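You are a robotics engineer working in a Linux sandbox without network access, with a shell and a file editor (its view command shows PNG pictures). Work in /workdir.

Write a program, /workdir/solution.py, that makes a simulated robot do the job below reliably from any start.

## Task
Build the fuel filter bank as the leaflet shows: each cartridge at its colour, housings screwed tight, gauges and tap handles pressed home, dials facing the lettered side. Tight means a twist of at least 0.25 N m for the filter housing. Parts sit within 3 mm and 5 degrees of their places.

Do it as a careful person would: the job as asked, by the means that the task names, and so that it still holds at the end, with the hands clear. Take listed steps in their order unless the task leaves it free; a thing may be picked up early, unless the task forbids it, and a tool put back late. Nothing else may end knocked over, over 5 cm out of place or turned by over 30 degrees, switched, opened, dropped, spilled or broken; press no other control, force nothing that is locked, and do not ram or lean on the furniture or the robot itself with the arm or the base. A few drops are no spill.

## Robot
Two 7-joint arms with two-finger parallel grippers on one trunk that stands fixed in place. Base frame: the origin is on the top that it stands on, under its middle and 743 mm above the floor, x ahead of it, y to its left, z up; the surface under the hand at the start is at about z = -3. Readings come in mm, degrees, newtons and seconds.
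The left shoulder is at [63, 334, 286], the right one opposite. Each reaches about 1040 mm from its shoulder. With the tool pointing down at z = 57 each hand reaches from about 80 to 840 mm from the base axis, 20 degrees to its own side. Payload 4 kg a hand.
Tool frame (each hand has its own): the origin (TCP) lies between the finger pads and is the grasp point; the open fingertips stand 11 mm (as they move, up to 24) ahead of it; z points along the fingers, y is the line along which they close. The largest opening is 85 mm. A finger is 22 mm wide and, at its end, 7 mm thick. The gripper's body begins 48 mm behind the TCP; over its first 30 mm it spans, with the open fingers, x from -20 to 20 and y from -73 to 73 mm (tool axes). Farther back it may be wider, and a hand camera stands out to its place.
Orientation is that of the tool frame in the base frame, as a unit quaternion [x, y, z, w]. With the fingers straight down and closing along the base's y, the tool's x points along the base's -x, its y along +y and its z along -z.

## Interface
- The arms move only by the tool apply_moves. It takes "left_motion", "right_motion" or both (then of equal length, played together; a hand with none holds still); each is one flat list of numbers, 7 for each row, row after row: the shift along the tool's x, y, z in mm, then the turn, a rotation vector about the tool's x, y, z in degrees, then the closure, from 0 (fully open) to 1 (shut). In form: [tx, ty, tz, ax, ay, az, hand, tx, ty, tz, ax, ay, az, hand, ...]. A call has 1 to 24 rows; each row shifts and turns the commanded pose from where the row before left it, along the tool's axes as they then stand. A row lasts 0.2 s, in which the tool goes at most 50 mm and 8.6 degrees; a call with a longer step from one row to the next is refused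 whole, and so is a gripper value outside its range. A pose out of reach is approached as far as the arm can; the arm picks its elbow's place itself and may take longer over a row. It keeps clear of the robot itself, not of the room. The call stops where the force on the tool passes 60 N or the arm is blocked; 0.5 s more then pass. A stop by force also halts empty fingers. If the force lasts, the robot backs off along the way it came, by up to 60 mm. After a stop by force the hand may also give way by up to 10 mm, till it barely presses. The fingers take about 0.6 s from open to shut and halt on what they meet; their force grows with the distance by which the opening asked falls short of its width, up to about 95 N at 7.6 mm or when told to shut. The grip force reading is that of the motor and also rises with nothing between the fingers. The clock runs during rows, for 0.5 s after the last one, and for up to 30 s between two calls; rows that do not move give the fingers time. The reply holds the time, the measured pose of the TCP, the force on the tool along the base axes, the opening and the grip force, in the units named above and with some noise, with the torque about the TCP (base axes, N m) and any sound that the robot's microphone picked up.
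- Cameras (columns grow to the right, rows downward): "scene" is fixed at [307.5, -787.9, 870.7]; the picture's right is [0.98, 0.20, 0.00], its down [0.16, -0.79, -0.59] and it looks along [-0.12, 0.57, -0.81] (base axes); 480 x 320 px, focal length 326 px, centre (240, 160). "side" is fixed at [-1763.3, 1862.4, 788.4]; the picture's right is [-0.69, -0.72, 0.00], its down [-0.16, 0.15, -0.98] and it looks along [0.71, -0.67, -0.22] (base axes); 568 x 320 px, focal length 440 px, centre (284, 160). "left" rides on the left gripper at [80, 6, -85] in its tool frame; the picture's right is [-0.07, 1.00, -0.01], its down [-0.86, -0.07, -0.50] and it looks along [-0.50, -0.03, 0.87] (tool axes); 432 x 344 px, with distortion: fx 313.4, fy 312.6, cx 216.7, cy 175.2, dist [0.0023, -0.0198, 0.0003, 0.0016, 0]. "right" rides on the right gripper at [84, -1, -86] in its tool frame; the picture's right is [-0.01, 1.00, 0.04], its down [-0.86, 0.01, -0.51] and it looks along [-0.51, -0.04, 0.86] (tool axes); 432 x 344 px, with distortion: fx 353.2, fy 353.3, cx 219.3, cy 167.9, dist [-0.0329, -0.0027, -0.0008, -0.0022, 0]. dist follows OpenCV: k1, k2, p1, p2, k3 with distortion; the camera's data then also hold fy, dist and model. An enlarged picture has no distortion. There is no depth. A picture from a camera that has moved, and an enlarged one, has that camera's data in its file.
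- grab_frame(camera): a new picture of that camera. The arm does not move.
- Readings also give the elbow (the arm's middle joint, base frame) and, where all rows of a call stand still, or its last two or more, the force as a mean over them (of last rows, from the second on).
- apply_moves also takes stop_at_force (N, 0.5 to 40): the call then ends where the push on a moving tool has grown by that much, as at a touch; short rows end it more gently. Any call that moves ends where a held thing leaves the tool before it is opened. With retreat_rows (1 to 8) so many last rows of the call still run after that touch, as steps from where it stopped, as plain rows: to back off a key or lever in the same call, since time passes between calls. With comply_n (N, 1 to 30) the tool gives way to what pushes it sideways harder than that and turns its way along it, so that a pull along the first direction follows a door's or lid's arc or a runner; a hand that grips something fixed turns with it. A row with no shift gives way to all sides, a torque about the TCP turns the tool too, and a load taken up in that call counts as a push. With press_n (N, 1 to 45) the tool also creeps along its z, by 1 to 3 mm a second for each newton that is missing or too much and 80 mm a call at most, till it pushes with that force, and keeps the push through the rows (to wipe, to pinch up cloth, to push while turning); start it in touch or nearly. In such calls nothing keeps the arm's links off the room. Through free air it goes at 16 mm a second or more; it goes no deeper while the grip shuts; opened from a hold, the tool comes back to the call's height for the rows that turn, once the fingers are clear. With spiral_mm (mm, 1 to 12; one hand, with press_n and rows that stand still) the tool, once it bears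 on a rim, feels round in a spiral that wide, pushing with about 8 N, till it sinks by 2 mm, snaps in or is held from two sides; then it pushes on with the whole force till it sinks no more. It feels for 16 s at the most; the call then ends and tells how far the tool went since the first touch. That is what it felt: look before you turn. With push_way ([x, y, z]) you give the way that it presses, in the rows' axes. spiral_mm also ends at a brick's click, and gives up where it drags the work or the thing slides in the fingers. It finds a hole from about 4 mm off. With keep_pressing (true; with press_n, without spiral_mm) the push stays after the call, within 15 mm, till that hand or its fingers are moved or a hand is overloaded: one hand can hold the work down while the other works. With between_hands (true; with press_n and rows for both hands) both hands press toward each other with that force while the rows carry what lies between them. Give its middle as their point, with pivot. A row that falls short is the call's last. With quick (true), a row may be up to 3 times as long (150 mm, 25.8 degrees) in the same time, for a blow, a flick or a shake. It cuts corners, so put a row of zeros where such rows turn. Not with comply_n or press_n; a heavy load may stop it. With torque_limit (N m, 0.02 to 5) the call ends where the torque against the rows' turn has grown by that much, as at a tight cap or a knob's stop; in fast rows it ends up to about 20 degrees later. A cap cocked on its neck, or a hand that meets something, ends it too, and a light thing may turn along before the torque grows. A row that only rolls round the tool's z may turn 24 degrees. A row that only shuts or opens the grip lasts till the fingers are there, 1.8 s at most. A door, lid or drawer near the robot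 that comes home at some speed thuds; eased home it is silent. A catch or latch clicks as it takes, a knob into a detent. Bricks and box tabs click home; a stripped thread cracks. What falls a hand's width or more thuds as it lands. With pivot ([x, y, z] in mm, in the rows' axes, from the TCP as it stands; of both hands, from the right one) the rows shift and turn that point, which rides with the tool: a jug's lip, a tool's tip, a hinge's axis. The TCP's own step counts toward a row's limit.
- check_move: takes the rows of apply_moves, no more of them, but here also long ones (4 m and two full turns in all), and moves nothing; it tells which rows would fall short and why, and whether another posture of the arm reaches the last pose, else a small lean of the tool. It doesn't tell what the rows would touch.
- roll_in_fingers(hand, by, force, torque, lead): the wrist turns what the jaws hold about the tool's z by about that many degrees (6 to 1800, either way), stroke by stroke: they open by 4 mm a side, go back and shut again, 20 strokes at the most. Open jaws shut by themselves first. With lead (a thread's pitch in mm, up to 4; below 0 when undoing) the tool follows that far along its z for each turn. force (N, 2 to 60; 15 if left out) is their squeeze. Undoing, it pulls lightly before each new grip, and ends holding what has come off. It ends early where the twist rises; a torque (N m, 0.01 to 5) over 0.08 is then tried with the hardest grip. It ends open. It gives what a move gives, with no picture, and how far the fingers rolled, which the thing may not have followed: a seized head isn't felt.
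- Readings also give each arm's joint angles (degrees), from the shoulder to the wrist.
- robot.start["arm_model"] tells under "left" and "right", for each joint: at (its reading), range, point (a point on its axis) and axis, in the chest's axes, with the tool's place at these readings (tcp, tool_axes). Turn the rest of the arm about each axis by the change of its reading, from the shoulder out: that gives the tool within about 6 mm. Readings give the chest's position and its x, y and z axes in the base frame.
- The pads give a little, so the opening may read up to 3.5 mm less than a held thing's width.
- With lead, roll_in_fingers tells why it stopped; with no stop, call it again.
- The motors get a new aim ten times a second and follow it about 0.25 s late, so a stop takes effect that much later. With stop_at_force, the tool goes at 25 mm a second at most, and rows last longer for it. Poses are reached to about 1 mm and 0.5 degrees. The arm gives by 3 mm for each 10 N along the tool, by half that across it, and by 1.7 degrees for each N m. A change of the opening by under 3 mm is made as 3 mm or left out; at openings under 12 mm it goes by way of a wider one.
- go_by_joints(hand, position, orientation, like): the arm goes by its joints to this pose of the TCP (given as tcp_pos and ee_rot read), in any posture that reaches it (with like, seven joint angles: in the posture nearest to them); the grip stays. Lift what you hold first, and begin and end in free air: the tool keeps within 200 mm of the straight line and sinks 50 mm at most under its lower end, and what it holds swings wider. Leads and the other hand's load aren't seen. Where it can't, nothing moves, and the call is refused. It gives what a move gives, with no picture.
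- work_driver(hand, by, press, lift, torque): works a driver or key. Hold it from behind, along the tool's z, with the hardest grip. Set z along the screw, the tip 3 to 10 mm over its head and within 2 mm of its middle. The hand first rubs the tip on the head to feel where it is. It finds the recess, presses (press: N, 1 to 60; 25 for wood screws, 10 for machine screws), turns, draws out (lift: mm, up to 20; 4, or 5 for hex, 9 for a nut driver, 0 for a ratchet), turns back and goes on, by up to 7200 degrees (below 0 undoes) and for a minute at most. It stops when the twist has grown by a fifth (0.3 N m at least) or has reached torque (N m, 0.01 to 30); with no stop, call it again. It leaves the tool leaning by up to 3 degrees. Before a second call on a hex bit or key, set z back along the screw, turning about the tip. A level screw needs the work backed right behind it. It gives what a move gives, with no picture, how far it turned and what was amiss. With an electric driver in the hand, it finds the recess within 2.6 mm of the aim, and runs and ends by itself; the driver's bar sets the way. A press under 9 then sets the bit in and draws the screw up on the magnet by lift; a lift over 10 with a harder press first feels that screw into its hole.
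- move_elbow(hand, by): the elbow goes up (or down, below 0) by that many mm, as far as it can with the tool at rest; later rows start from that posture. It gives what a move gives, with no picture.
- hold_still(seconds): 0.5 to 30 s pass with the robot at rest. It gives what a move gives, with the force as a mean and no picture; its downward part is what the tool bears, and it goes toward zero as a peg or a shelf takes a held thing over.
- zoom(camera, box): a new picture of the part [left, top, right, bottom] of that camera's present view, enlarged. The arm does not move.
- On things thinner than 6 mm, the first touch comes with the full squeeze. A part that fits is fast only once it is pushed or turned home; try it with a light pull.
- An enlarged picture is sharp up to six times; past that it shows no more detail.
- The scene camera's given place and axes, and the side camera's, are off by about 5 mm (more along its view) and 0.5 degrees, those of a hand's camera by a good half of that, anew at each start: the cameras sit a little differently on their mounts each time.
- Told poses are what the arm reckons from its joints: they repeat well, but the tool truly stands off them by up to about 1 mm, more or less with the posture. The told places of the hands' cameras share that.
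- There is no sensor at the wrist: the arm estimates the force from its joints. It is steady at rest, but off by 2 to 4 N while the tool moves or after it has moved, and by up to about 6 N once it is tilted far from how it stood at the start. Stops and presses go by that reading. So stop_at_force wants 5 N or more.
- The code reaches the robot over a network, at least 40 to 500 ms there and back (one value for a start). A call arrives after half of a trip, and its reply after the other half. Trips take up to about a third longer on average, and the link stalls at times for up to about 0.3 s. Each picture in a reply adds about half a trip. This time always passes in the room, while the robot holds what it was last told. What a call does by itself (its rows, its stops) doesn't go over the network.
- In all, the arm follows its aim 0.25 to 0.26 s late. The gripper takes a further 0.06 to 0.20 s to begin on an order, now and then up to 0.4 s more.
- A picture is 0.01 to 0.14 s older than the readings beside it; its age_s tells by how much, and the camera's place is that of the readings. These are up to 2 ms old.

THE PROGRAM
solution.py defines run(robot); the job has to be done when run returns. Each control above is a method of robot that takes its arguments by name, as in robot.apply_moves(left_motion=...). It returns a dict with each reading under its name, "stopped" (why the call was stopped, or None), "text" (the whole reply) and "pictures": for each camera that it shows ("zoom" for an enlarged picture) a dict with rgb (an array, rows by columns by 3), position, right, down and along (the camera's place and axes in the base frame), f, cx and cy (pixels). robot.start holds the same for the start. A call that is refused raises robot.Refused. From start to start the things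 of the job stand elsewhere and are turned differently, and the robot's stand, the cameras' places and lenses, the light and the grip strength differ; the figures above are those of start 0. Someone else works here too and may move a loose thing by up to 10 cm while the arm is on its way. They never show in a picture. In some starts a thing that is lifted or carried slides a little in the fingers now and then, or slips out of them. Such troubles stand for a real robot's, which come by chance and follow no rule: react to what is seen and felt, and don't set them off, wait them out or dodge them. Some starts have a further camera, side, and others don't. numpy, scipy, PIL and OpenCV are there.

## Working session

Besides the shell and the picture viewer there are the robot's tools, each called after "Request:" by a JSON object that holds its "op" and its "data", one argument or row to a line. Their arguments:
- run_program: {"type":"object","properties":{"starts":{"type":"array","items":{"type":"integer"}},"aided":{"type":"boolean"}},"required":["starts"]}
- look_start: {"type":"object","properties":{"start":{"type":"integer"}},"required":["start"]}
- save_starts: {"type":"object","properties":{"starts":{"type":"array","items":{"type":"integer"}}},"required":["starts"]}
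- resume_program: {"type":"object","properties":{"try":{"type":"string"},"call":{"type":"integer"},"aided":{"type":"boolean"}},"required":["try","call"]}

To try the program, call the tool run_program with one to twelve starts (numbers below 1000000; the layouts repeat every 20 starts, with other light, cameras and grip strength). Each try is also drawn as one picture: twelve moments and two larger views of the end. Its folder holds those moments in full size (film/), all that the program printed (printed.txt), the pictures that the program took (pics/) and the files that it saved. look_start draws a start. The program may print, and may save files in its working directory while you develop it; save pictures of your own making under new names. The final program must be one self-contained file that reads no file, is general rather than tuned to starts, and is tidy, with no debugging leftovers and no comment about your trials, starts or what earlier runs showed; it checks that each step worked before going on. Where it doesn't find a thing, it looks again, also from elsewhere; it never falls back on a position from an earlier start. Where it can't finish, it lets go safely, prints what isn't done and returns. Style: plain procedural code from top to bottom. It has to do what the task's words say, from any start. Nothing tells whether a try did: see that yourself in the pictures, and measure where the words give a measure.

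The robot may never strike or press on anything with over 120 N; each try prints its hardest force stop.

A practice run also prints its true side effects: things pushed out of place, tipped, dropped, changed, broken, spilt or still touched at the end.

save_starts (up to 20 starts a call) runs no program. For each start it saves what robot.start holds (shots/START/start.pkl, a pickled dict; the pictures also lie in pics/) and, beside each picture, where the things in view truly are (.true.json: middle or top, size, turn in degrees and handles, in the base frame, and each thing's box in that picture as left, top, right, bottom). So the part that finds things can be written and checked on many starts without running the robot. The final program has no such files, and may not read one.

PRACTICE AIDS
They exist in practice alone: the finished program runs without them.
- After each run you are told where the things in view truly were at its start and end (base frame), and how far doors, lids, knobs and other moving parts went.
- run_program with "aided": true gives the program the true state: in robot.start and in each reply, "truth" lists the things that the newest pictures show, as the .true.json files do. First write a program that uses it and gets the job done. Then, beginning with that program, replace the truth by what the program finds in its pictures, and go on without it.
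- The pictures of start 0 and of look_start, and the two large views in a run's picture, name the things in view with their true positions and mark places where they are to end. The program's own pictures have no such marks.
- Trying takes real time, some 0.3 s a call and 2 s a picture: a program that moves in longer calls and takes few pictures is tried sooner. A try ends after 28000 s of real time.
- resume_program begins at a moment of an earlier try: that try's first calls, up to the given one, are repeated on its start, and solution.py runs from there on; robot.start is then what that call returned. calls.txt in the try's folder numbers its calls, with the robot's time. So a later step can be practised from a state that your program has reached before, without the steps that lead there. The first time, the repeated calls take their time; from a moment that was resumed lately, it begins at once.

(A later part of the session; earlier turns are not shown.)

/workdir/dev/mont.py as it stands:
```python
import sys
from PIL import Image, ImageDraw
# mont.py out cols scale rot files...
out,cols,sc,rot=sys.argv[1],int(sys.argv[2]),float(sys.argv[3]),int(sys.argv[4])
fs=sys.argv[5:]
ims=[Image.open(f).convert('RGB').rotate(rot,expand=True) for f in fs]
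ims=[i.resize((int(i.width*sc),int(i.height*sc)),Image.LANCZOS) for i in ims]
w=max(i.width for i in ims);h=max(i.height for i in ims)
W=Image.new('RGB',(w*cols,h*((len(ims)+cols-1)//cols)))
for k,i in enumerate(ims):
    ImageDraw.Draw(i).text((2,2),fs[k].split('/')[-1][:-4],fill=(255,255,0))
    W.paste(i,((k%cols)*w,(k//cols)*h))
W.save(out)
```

```bash
cd /workdir && ls runs/015_start20/fits | tr '\n' ' '; cd runs/015_start20/fits; python3 /workdir/dev/mont.py /workdir/v/a.png 4 1 0 $(ls | awk -F_ '$1>=125 && $1<=200' | grep -E "refine|inhand" | awk 'NR==2||NR==3||NR==7||NR==8||NR==9||NR==10||NR==12||NR==14')
```

```text
0089_001_calibrate.png 0095_002_refine.png 0098_003_refine.png 0101_004_refine.png 0101_005_refine.png 0104_006_refine.png 0107_007_refine.png 0115_008_refine.png 0115_009_refine.png 0123_010_inhand.png 0126_011_inhand.png 0126_012_seat.png 0135_013_refine.png 0135_014_refine.png 0141_015_refine.png 0141_016_refine.png 0149_017_inhand.png 0154_018_inhand.png 0154_019_seat.png 0163_020_refine.png 0163_021_refine.png 0172_022_refine.png 0172_023_refine.png 0185_024_refine.png 0185_025_refine.png 0200_026_refine.png 0200_027_refine.png 
```

View /workdir/v/a.png

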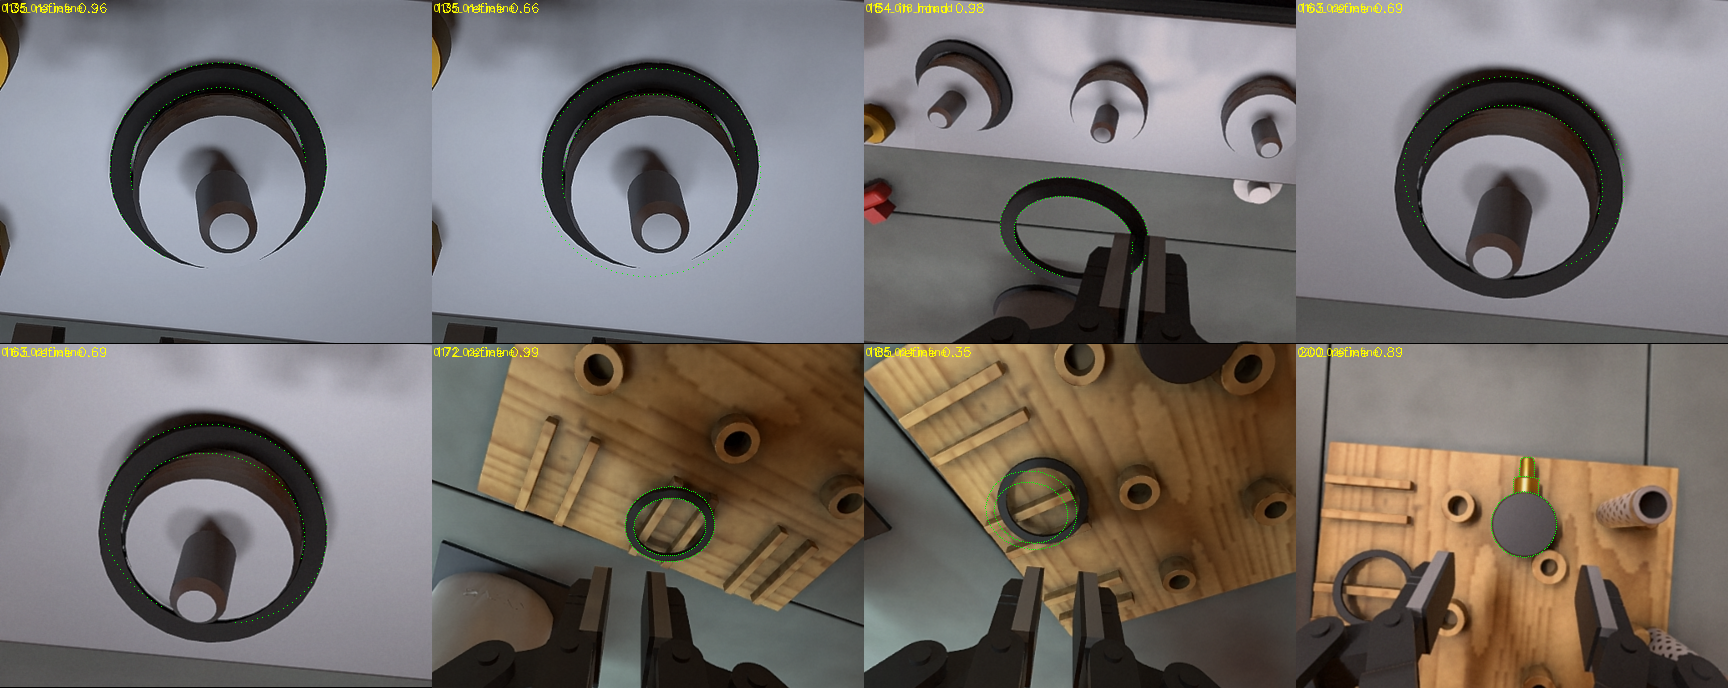

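```bash
cd /workdir && for r in 008 009; do echo == $r; head -32 runs/${r}_start0/log.txt | sed -e 's/ M\[[^]]*\]//' | cut -c1-210; done
```

```text
== 008
PART ring left 22.07760409854279 {'width': 49.0, 'open': 65.0, 'tilt': 0, 'spin': 150, 'top': True} 0.19101436799999993
   #1 t1.0 apply l  p[460.0, -5.2, 371.2] F[-0.3, -0.1, 0.1] w85.2 g0.1  
   #2 t6.3 go_by r  p[61.4, -525.8, 400.1] F[1.1, -0.6, 1.6] w85.2 g0.1  
   #3 t16.4 go_by l  p[206.1, -329.9, 94.4] F[1.8, 1.7, -2.0] w85.2 g0.0  
   #4 t17.5 hold_ l {'seconds': 0.5} p[206.1, -329.8, 94.3] F[1.8, 1.7, -1.9] w85.2 g0.0  
  FIT refine [ 0.15 -0.42 -0.12 -0.07 -0.06 -0.  ] [0.99]
   #6 t18.7 apply l  p[206.1, -329.8, 94.3] F[1.9, 1.7, -1.9] w65.2 g0.1  
   #7 t19.6 apply l  p[205.7, -330.8, 58.7] F[1.2, 0.5, 0.2] w65.2 g0.1  
   #8 t20.6 apply l  p[206.9, -329.4, 34.9] F[0.2, 1.0, 0.6] w65.2 g0.0  
   #9 t21.4 apply l  p[205.4, -330.9, 34.2] F[0.2, 0.9, 0.7] w65.2 g0.1  
   #10 t22.1 apply l  p[206.5, -330.5, 34.1] F[0.2, 1.0, 1.6] w65.2 g0.1  
   #11 t22.9 apply l  p[206.7, -330.4, 34.1] F[0.3, 1.0, 1.6] w65.2 g0.0  
   #12 t23.9 apply l  p[205.7, -330.9, 35.3] F[0.2, -0.7, 1.4] w47.2 g0.6  
   #13 t25.6 apply l  p[205.2, -329.9, 134.2] F[1.7, -0.2, -1.4] w47.2 g0.0  
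   #14 t30.0 go_by l  p[265.4, 35.3, 119.4] F[2.1, -1.1, 1.8] w47.2 g0.1  
   #15 t30.7 apply l  p[263.4, 34.1, 95.9] F[1.4, 1.9, 0.2] w47.2 g0.0  
   #16 t31.8 hold_ l {'seconds': 0.5} p[263.5, 34.1, 97.0] F[1.6, 1.8, 0.2] w47.2 g0.1  
  FIT in hand [ 0.24 -0.02  0.61  0.01 -0.06 -0.  ] [0.04]
  FIT seat [-0.14 -0.16  0.19] [0.88]
goal [264.41  34.39  52.92] mouth 14.1
CHECKPOINT ring call 17
   #18 t33.1 apply l  p[264.9, 33.7, 69.5] F[2.1, 0.1, 0.4] w47.2 g0.1  
   #19 t33.9 apply l  p[264.9, 34.3, 70.3] F[0.6, 1.3, 1.6] w47.2 g0.1  
   #20 t34.6 apply l  p[264.4, 34.6, 70.2] F[0.9, 1.9, 0.4] w47.2 g0.1  
   #21 t35.4 apply l  p[264.2, 34.6, 70.2] F[0.7, 1.8, 0.6] w47.2 g0.0  
   #22 t37.6 apply l {'stop_at_force': 8} p[264.3, 34.4, 61.0] F[1.8, 0.6, -0.8] w47.2 g0.0  
   #23 t38.7 apply l {'stop_at_force': 8} p[264.2, 34.5, 54.6] F[1.6, -0.5, -1.6] w47.2 g0.1  
left [-0.21  0.11  1.68]
  FIT in hand [ 1.22  0.09  2.03 -0.03 -2.78  0.01] [0.36]
   #25 t40.1 apply l  p[264.2, 34.6, 54.6] F[1.6, -0.5, -1.6] w61.2 g0.0  
   #26 t41.1 apply l  p[264.2, 34.8, 105.4] F[0.1, 1.6, 0.2] w61.2 g0.0  
   #27 t42.2 hold_ l {'seconds': 0.5} p[264.1, 34.9, 105.1] F[0.3, 1.4, 0.1] w61.2 g0.0  
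== 009
   #1 t5.5 go_by r  p[61.5, -526.5, 399.8] F[0.5, 0.9, -0.4] w85.2 g0.0  
   #2 t15.6 go_by l  p[206.1, -329.3, 93.8] F[0.2, 0.5, 0.6] w85.2 g0.1  
   #3 t16.7 hold_ l {'seconds': 0.5} p[206.3, -329.4, 94.2] F[0.2, 0.4, 0.6] w85.2 g0.0  
  FIT refine [ 0.01 -0.44  0.03 -0.06 -0.05  0.  ] [0.99]
   #5 t18.1 apply l  p[206.3, -329.4, 94.1] F[0.3, 0.5, 0.6] w60.4 g0.1  
   #6 t19.4 apply l  p[205.8, -331.3, 34.6] F[0.3, 1.5, 0.2] w60.4 g0.1  
   #7 t20.4 hold_ l {'seconds': 0.5} p[205.8, -330.9, 34.7] F[1.9, 0.9, 0.9] w60.4 g0.1  
    err [-0.19 -0.48  0.27]
   #8 t21.2 apply l  p[206.2, -330.8, 34.7] F[1.7, 2.2, 0.7] w60.4 g0.0  
   #9 t22.2 hold_ l {'seconds': 0.5} p[206.2, -330.8, 34.6] F[1.8, 2.2, 0.7] w60.4 g0.1  
    err [ 0.21 -0.38  0.17]
   #10 t23.0 apply l  p[206.2, -330.8, 34.6] F[1.7, 2.1, 0.7] w60.4 g0.1  
   #11 t24.1 hold_ l {'seconds': 0.5} p[206.2, -330.8, 34.6] F[1.7, 2.2, 0.7] w60.4 g0.0  
    err [ 0.21 -0.38  0.17]
   #12 t25.0 apply l  p[205.7, -330.1, 35.2] F[1.1, 1.7, 1.7] w46.8 g0.7  
   #13 t26.1 hold_ l {'seconds': 0.5} p[205.8, -330.0, 35.2] F[1.0, 1.8, 2.3] w46.8 g1.5  
  FIT refine [-0.1   0.28 -1.25  0.13 -0.04  0.  ] [0.62]
   #15 t27.4 apply l  p[206.0, -330.3, 36.2] F[1.7, 2.1, 3.7] w43.2 g2.2  
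   #16 t28.4 hold_ l {'seconds': 0.5} p[206.0, -330.3, 36.2] F[1.9, 2.2, 3.3] w43.6 g2.0  
  FIT refine [0.19 0.13 0.32 0.13 0.37 0.  ] [0.24]
   #18 t29.6 apply l  p[206.3, -330.9, 36.8] F[0.8, 0.4, 4.0] w40.0 g2.1  
   #19 t30.7 hold_ l {'seconds': 0.5} p[206.4, -330.8, 36.8] F[1.1, 0.6, 3.2] w40.8 g1.7  
  FIT refine [-0.23 -0.13  0.94  0.27  0.53 -0.  ] [0.37]
   #21 t31.7 apply l  p[206.5, -330.7, 36.8] F[0.7, 0.7, 3.4] w40.4 g2.0  
   #22 t32.8 apply l  p[205.6, -330.2, 54.3] F[1.4, 0.8, 0.3] w39.6 g0.6  
   #23 t33.9 hold_ l {'seconds': 0.5} p[205.6, -330.3, 53.9] F[1.5, 0.7, 0.4] w39.6 g0.0  
  FIT in hand [ 0.19 -0.05  1.39  0.09 -0.    0.01] [0.25]
  TRUE seal ring [207.0, -331.0, 16.0] [282.52 -90.49 -15.2 ] 75.0 0 [14.0, 18.0]
  TRUE seal ring [208.0, -398.0, 16.0] [349.34 -95.51 -15.2 ] 102.0 0 [14.0, 18.0]
  TRUE seal ring [202.0, -473.0, 16.0] [ 423.5  -108.21  -15.2 ] 93.0 0 [14.0, 18.0]
   #26 t35.4 apply l  p[205.6, -330.3, 53.9] F[1.5, 0.7, 0.4] w42.8 g0.2  
   #27 t36.5 hold_ l {'seconds': 0.5} p[205.6, -330.3, 53.9] F[1.5, 0.7, 0.4] w42.8 g0.1  
```

```bash
cd /workdir && wc -l src/*.py && ls dev runs
```

```text
  150 src/p0_geom.py
  135 src/p1_shapes.py
  131 src/p2_fit.py
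  371 src/p3_move.py
  130 src/p4a_scan.py
  238 src/p4b_find.py
  181 src/p4c_survey.py
  189 src/p5_plan.py
  303 src/p6_hand.py
  114 src/p7_job.py
 1942 total
dev:
banks.pkl
base0.py
dbg.py
e1.py
e2.py
e3.py
e4.py
e5.py
e6.py
e7.py
env.py
fake.py
kin0.py
lens0.pkl
lg.sh
log.py
mk.sh
mont.py
rect.py
seed0.py
sub.py
t_bank.py
t_col.py
t_find.py
t_man.py
t_parts.py
t_tray.py
tf.sh

runs:
002_start0
003_start0
004_start0
005_start0
006_start0
007_start0
007_start19
008_start0
009_start0
010_start0
011_start0
012_start22
012_start26
013_start20
013_start21
013_start31
013_start39
014_start22
014_start23
015_start20
```

```bash
cd /workdir && cat src/p0_geom.py src/p1_shapes.py
```

```text
"""Builds the fuel filter bank: seal rings, core tubes, cartridges, end plugs, housings, tap handles, gauges.

Lengths are in mm, angles in degrees, poses are 4 x 4 matrices in the base frame.
"""
import functools
import itertools

import cv2
import numpy as np
from scipy.spatial.transform import Rotation

HANDS = ("left", "right")
OTHER = {"left": "right", "right": "left"}
UP = np.array([0.0, 0.0, 1.0])

# What is known about the robot and the bench; run() fills it.
W = {}


# ---------------------------------------------------------------- poses

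def shift(x=0.0, y=0.0, z=0.0):
    pose = np.eye(4)
    pose[:3, 3] = x, y, z
    return pose


def turn(x=0.0, y=0.0, z=0.0):
    """The pose that turns by a rotation vector."""
    pose = np.eye(4)
    pose[:3, :3] = cv2.Rodrigues(np.radians([float(x), float(y), float(z)]))[0]
    return pose


def magnify(scale):
    return np.diag([scale, scale, scale, 1.0])


def turn_of(pose):
    """The rotation vector of a pose."""
    return np.degrees(Rotation.from_matrix(pose[:3, :3]).as_rotvec())


def inv(pose):
    return np.linalg.inv(pose)


def apply(pose, points):
    return np.asarray(points, float) @ pose[:3, :3].T + pose[:3, 3]


def norm(vectors):
    return np.linalg.norm(vectors, axis=-1)


def unit(vectors):
    return vectors / np.maximum(norm(vectors), 1e-9)[..., None]


def heading(vector):
    return np.degrees(np.arctan2(vector[1], vector[0]))


def frame(origin, z, x):
    """The pose at origin with this z axis and its x axis as near to x as can be."""
    z = unit(np.asarray(z, float))
    y = unit(np.cross(z, x))
    pose = shift(*origin)
    pose[:3, :3] = np.column_stack([np.cross(y, z), y, z])
    return pose


def six(values):
    return shift(*values[:3]) @ turn(*values[3:6])


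def nudge(pose, values, about):
    """The pose, shifted and turned about a point by six values in the outer frame's axes."""
    return shift(*about) @ six(values) @ shift(*-np.asarray(about)) @ pose


def apart(a, b):
    """By how many mm or degrees two poses differ, whichever is more."""
    return max(norm(a[:3, 3] - b[:3, 3]), norm(turn_of(inv(a) @ b)))


def blend(a, b, share):
    pose = a @ turn(*turn_of(inv(a) @ b) * share)
    pose[:3, 3] += (b[:3, 3] - a[:3, 3]) * share
    return pose


# ---------------------------------------------------------------- solids
# A shape is a list of convex solids. Each has corners, which give its outline in a picture,
# and a box or cylinder round them, which serves for distances and for what it hides.

def block(centre, half, pose=np.eye(4)):
    corners = np.array(list(itertools.product((-1, 1), repeat=3))) * half
    return {"pose": pose @ shift(*centre), "half": np.array(half, float), "round": False, "corners": corners}


def lathe(profile, pose=np.eye(4)):
    """A turned solid from (z, radius) pairs; a single pair makes a flat rim."""
    z, r = np.array(profile, float).T
    middle = (z.min() + z.max()) / 2
    a = np.radians(np.arange(0, 360, 7.5))
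    corners = np.vstack([np.column_stack([q * np.cos(a), q * np.sin(a), 0 * a + h - middle]) for h, q in zip(z, r)])
    return {"pose": pose @ shift(z=middle), "half": np.array([r.max(), r.max(), z.max() - middle]),
            "round": True, "corners": corners}


def rod(radius, low, high, pose=np.eye(4)):
    return lathe([(low, radius), (high, radius)], pose)


def placed(shape, pose):
    return [dict(solid, pose=pose @ solid["pose"]) for solid in shape]


def scaled(shape, scale):
    return [dict(solid, pose=shift(*solid["pose"][:3, 3] * (scale - 1)) @ solid["pose"],
                 half=solid["half"] * scale, corners=solid["corners"] * scale) for solid in shape]


def corners_of(shape):
    return np.vstack([apply(solid["pose"], solid["corners"]) for solid in shape])


def distance(solid, points):
    """Signed distance of points from a solid."""
    local = (points - solid["pose"][:3, 3]) @ solid["pose"][:3, :3]
    over = np.abs(local) - solid["half"]
    if solid["round"]:
        over = np.stack([norm(local[..., :2]) - solid["half"][0], over[..., 2]], -1)
    return norm(np.maximum(over, 0)) + np.minimum(over.max(-1), 0)


def hides(solid, points, eye, margin=0.0):
    """Whether the solid stands between each point and the eye."""
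    start = (points - solid["pose"][:3, 3]) @ solid["pose"][:3, :3]
    way = (eye - points) @ solid["pose"][:3, :3] + 1e-9
    half = solid["half"] + margin
    low, high = np.sort([(-half - start) / way, (half - start) / way], axis=0)
    if solid["round"]:
        a, b = (way[:, :2] ** 2).sum(1), (way[:, :2] * start[:, :2]).sum(1)
        root = np.sqrt(np.maximum(b * b - a * ((start[:, :2] ** 2).sum(1) - half[0] ** 2), 0))
        low[:, 0], high[:, 0] = (-b - root) / a, (-b + root) / a
    return np.minimum(high.min(1), 1) > np.maximum(low.max(1), 0.002)


# ---------------------------------------------------------------- the things of the job, at scale 1
# A part's frame has its origin under its foot and z up, as it sits on the bank. The bank's frame lies in the
# middle of its top face, with x from IN to OUT and y away from the lettered side.

def rounded_bar(centre, half, radius):
    bar = block(centre, half)
    ways = unit(np.array([w for w in itertools.product((0, 1, 2), repeat=3) if max(w) == 2], float))
    bar["corners"] = np.vstack([(bar["half"] - radius + radius * ways) * side for side in np.sign(bar["corners"])])
    return bar


SHAPES = {
    "ring": [rod(24.5, 0, 3.6), lathe([(3.6, 19.85)])],
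    "tube": [lathe([(0, 7.9), (0.8, 8.5), (64.7, 8.5), (65.5, 7.9)]), lathe([(65.5, 6.05)]), lathe([(0, 6.05)])],
    "cartridge": [rod(16.35, 0, 65.5), lathe([(65.5, 8.9)]), lathe([(0, 8.9)])],
    "plug": [lathe([(0, 4.4), (2, 5.8), (11.2, 5.8)]), rod(15.3, 11.2, 14.9),
             lathe([(14.9, 7), (24.3, 7), (25.3, 6)])],
    "housing": [rod(24, 0, 16.2), rod(23.3, 16.2, 78.5), rod(24, 78.5, 91),
                lathe([(91, 23.3), (94.5, 23.3), (97.4, 22.1), (98.6, 19.2)])],
    "handle": [block((0, 0, 6.7), (7.5, 7.5, 6.7)), rounded_bar((0, 0, 19.1), (21.2, 7.1, 5.7), 2.3)],
    "gauge": [lathe([(0, 3.3), (2.1, 4.6), (13.1, 4.6)]), rod(7.9, 13.1, 23.3),
              rod(19.45, -8.8, 8.8, shift(z=41.9) @ turn(x=90))],
}

STATIONS = [shift(76.35 * i) for i in (-1, 0, 1)]
TAPS = [shift(133.2 * i, -24.2) for i in (-1, 1)]
SOCKETS = [shift(133.2 * i, 24.2) for i in (-1, 1)]
BANK_HEIGHT, BOSS_HEIGHT, TAP_HEIGHT, SOCKET_HEIGHT = 33.6, 14.1, 10.3, 14.9

BANK_PLATES = [block((0, 0, -31.5), (163.4, 54, 2.1)), block((0, 0, -0.5), (152.3, 43.5, 0.5))]
FITTINGS = (BANK_PLATES[:1]
            + [lathe([(BOSS_HEIGHT, 5.65), (31.6, 5.65), (33, 3.95)], at) for at in STATIONS]
            + [rod(9.75, 0, SOCKET_HEIGHT, at) for at in SOCKETS]
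            + [rod(9.9, 0, TAP_HEIGHT, at) for at in TAPS]
            + [block((0, 0, 16.55), (2.9, 2.9, 6.25), at) for at in TAPS])
BANK_EDGES = (FITTINGS + BANK_PLATES[1:]
              + [lathe([rim], at) for at in STATIONS for rim in ((BOSS_HEIGHT, 17.95), (33, 3.95))])
BANK = (FITTINGS + [block((0, 0, -15), (152.3, 43.5, 15)), rod(7, -176, 176, shift(z=-15) @ turn(y=90))]
        + [rod(19.2, 0, BOSS_HEIGHT, at) for at in STATIONS])

# The tray's frame lies in the middle of its top, with the ring rails toward -y.
TRAY_HEIGHT, RAIL_HEIGHT = 8.8, 7.9
TRAY = ([block((0, 0, -TRAY_HEIGHT / 2), (106.5, 116, TRAY_HEIGHT / 2))]
        + [rod(9.7, 0, 14.6, shift(70.7 * i, -26.2)) for i in (-1, 0, 1)]
        + [rod(9.5, 0, 16.6, shift(37.8 * i, 32.2)) for i in (-1, 1)]
        + [rod(5.7, 0, 17, shift(70.7 * i, 93.7)) for i in (-1, 0, 1)]
        + [block((70.7 * i + 11.5 * j, -85.7, RAIL_HEIGHT / 2), (2.6, 29.6, RAIL_HEIGHT / 2))
           for i in (-1, 0, 1) for j in (-1, 1)])

# The leaflet's frame lies on the bench under the middle of its lower edge, and it leans back toward +y.
LEAFLET = [block((0, 141, -1), (195, 141, 1), turn(x=60)), block((0, 110, 50), (195, 50, 50))]

# The robot's fixed parts: the foot, bracket and pole of its head, and the columns of the arms.
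SHOULDERS = {"left": np.array([60.0, 330.0, 286.0]), "right": np.array([60.0, -330.0, 286.0])}
STAND = ([rod(52, -10, 90), block((-10, 0, 105), (95, 32, 22)),
          rod(22, 0, 1100, frame((3, 0, 105), (-0.22, -0.02, 1), (1, 0, 0)))]
         + [rod(50, -10, 335, shift(*at[:2])) for at in SHOULDERS.values()]
         + [block((*at[:2], -4), (54, 54, 8)) for at in SHOULDERS.values()])


# ---------------------------------------------------------------- the hand, in the tool's frame

FULL_OPENING = 85.2


def tip_reach(opening):
    """How far the fingertips stand ahead of the TCP: the fingers swing forward as they shut."""
    return np.sqrt(57.15 ** 2 - (opening / 2 - 5.5) ** 2) - 32.5


def hand_shape(opening):
    tip, gap = tip_reach(opening), opening / 2
    shape = [rod(38, -310, -100), block((0, 0, -75), (20, 42, 27)), block((-45, 0, -102), (12, 18, 19)),
             block((65, 0, -112), (32, 8, 16)), block((86, 0, -97), (18, 20, 19)), block((55, 0, -155), (26, 47, 14))]
    for side in (-1, 1):
        shape += [block((0, side * (gap + 3.4), tip - 20), (11, 3.4, 18)),
                  block((0, side * (gap + 3.4), tip - 2), (8.5, 3.4, 2)),
                  block((0, side * (gap + 10), tip - 23), (8, 3.4, 16.5)),
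                  block((0, side * (gap + 16), tip - 50), (19.5, 16, 12)),
                  block((0, side * (gap / 5 + 45), tip - 82), (14, 20, 22))]
    return shape


def pad_edges():
    """The outlines of the fully open pads, and the seams between their rubber and metal."""
    a = np.radians(np.arange(0, 91, 15))
    face = [(side * x, z) for side in (-1, 1)
            for x, z in [(10.9, -25.7), *zip(6.3 + 4.6 * np.cos(a), 6.4 + 4.6 * np.sin(a))]]
    edges = []
    for side in (-1, 1):
        for corners in ([(x, side * y, z) for x, z in face for y in (42.6, 49.26)],
                        [(10.9, side * 44.18, z) for z in (-24.7, 7)]):
            edges.append(dict(block((0, 0, 0), (0, 0, 0)), corners=np.array(corners)))
    return edges


def skin(shape):
    """Points spread over the surface of a shape."""
    points = []
    for solid in shape:
        half = solid["half"]
        grid = np.array(list(itertools.product(
            *[np.linspace(-1, 1, 2 + int(2 * h / np.clip(half.min() + 4, 8, 20))) for h in half])))
        grid = grid[np.abs(grid).max(1) == 1]
        if solid["round"]:
            grid[:, :2] = unit(grid[:, :2]) * np.abs(grid[:, :2]).max(1)[:, None]
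        points.append(apply(solid["pose"], grid * half))
    return np.vstack(points)


@functools.cache
def hand_skin(opening):
    return skin(hand_shape(opening))


def clearance(points, solids, limit):
    """The least distance between the points and the solids, counted up to limit."""
    if not solids:
        return limit
    poses, halves = np.array([s["pose"] for s in solids]), np.array([s["half"] for s in solids])
    extents = (np.abs(poses[:, :3, :3]) * halves[:, None]).sum(2)
    apart = np.maximum(points.min(0) - poses[:, :3, 3], poses[:, :3, 3] - points.max(0)) - extents
    return min([limit] + [distance(solids[i], points).min() for i in np.flatnonzero(apart.max(1) < limit)])


def shape_of(part, pose=None):
    return placed(W["shapes"][part["kind"]], part["pose"] if pose is None else pose)


def obstacles(but=None):
    """All that stands on the bench, except one part and what the hands hold."""
    parts = [p for p in W["parts"] if p is not but and all(p is not held for held in W["held"].values())]
    return STAND + W["fixtures"] + [solid for part in parts for solid in shape_of(part)]
```

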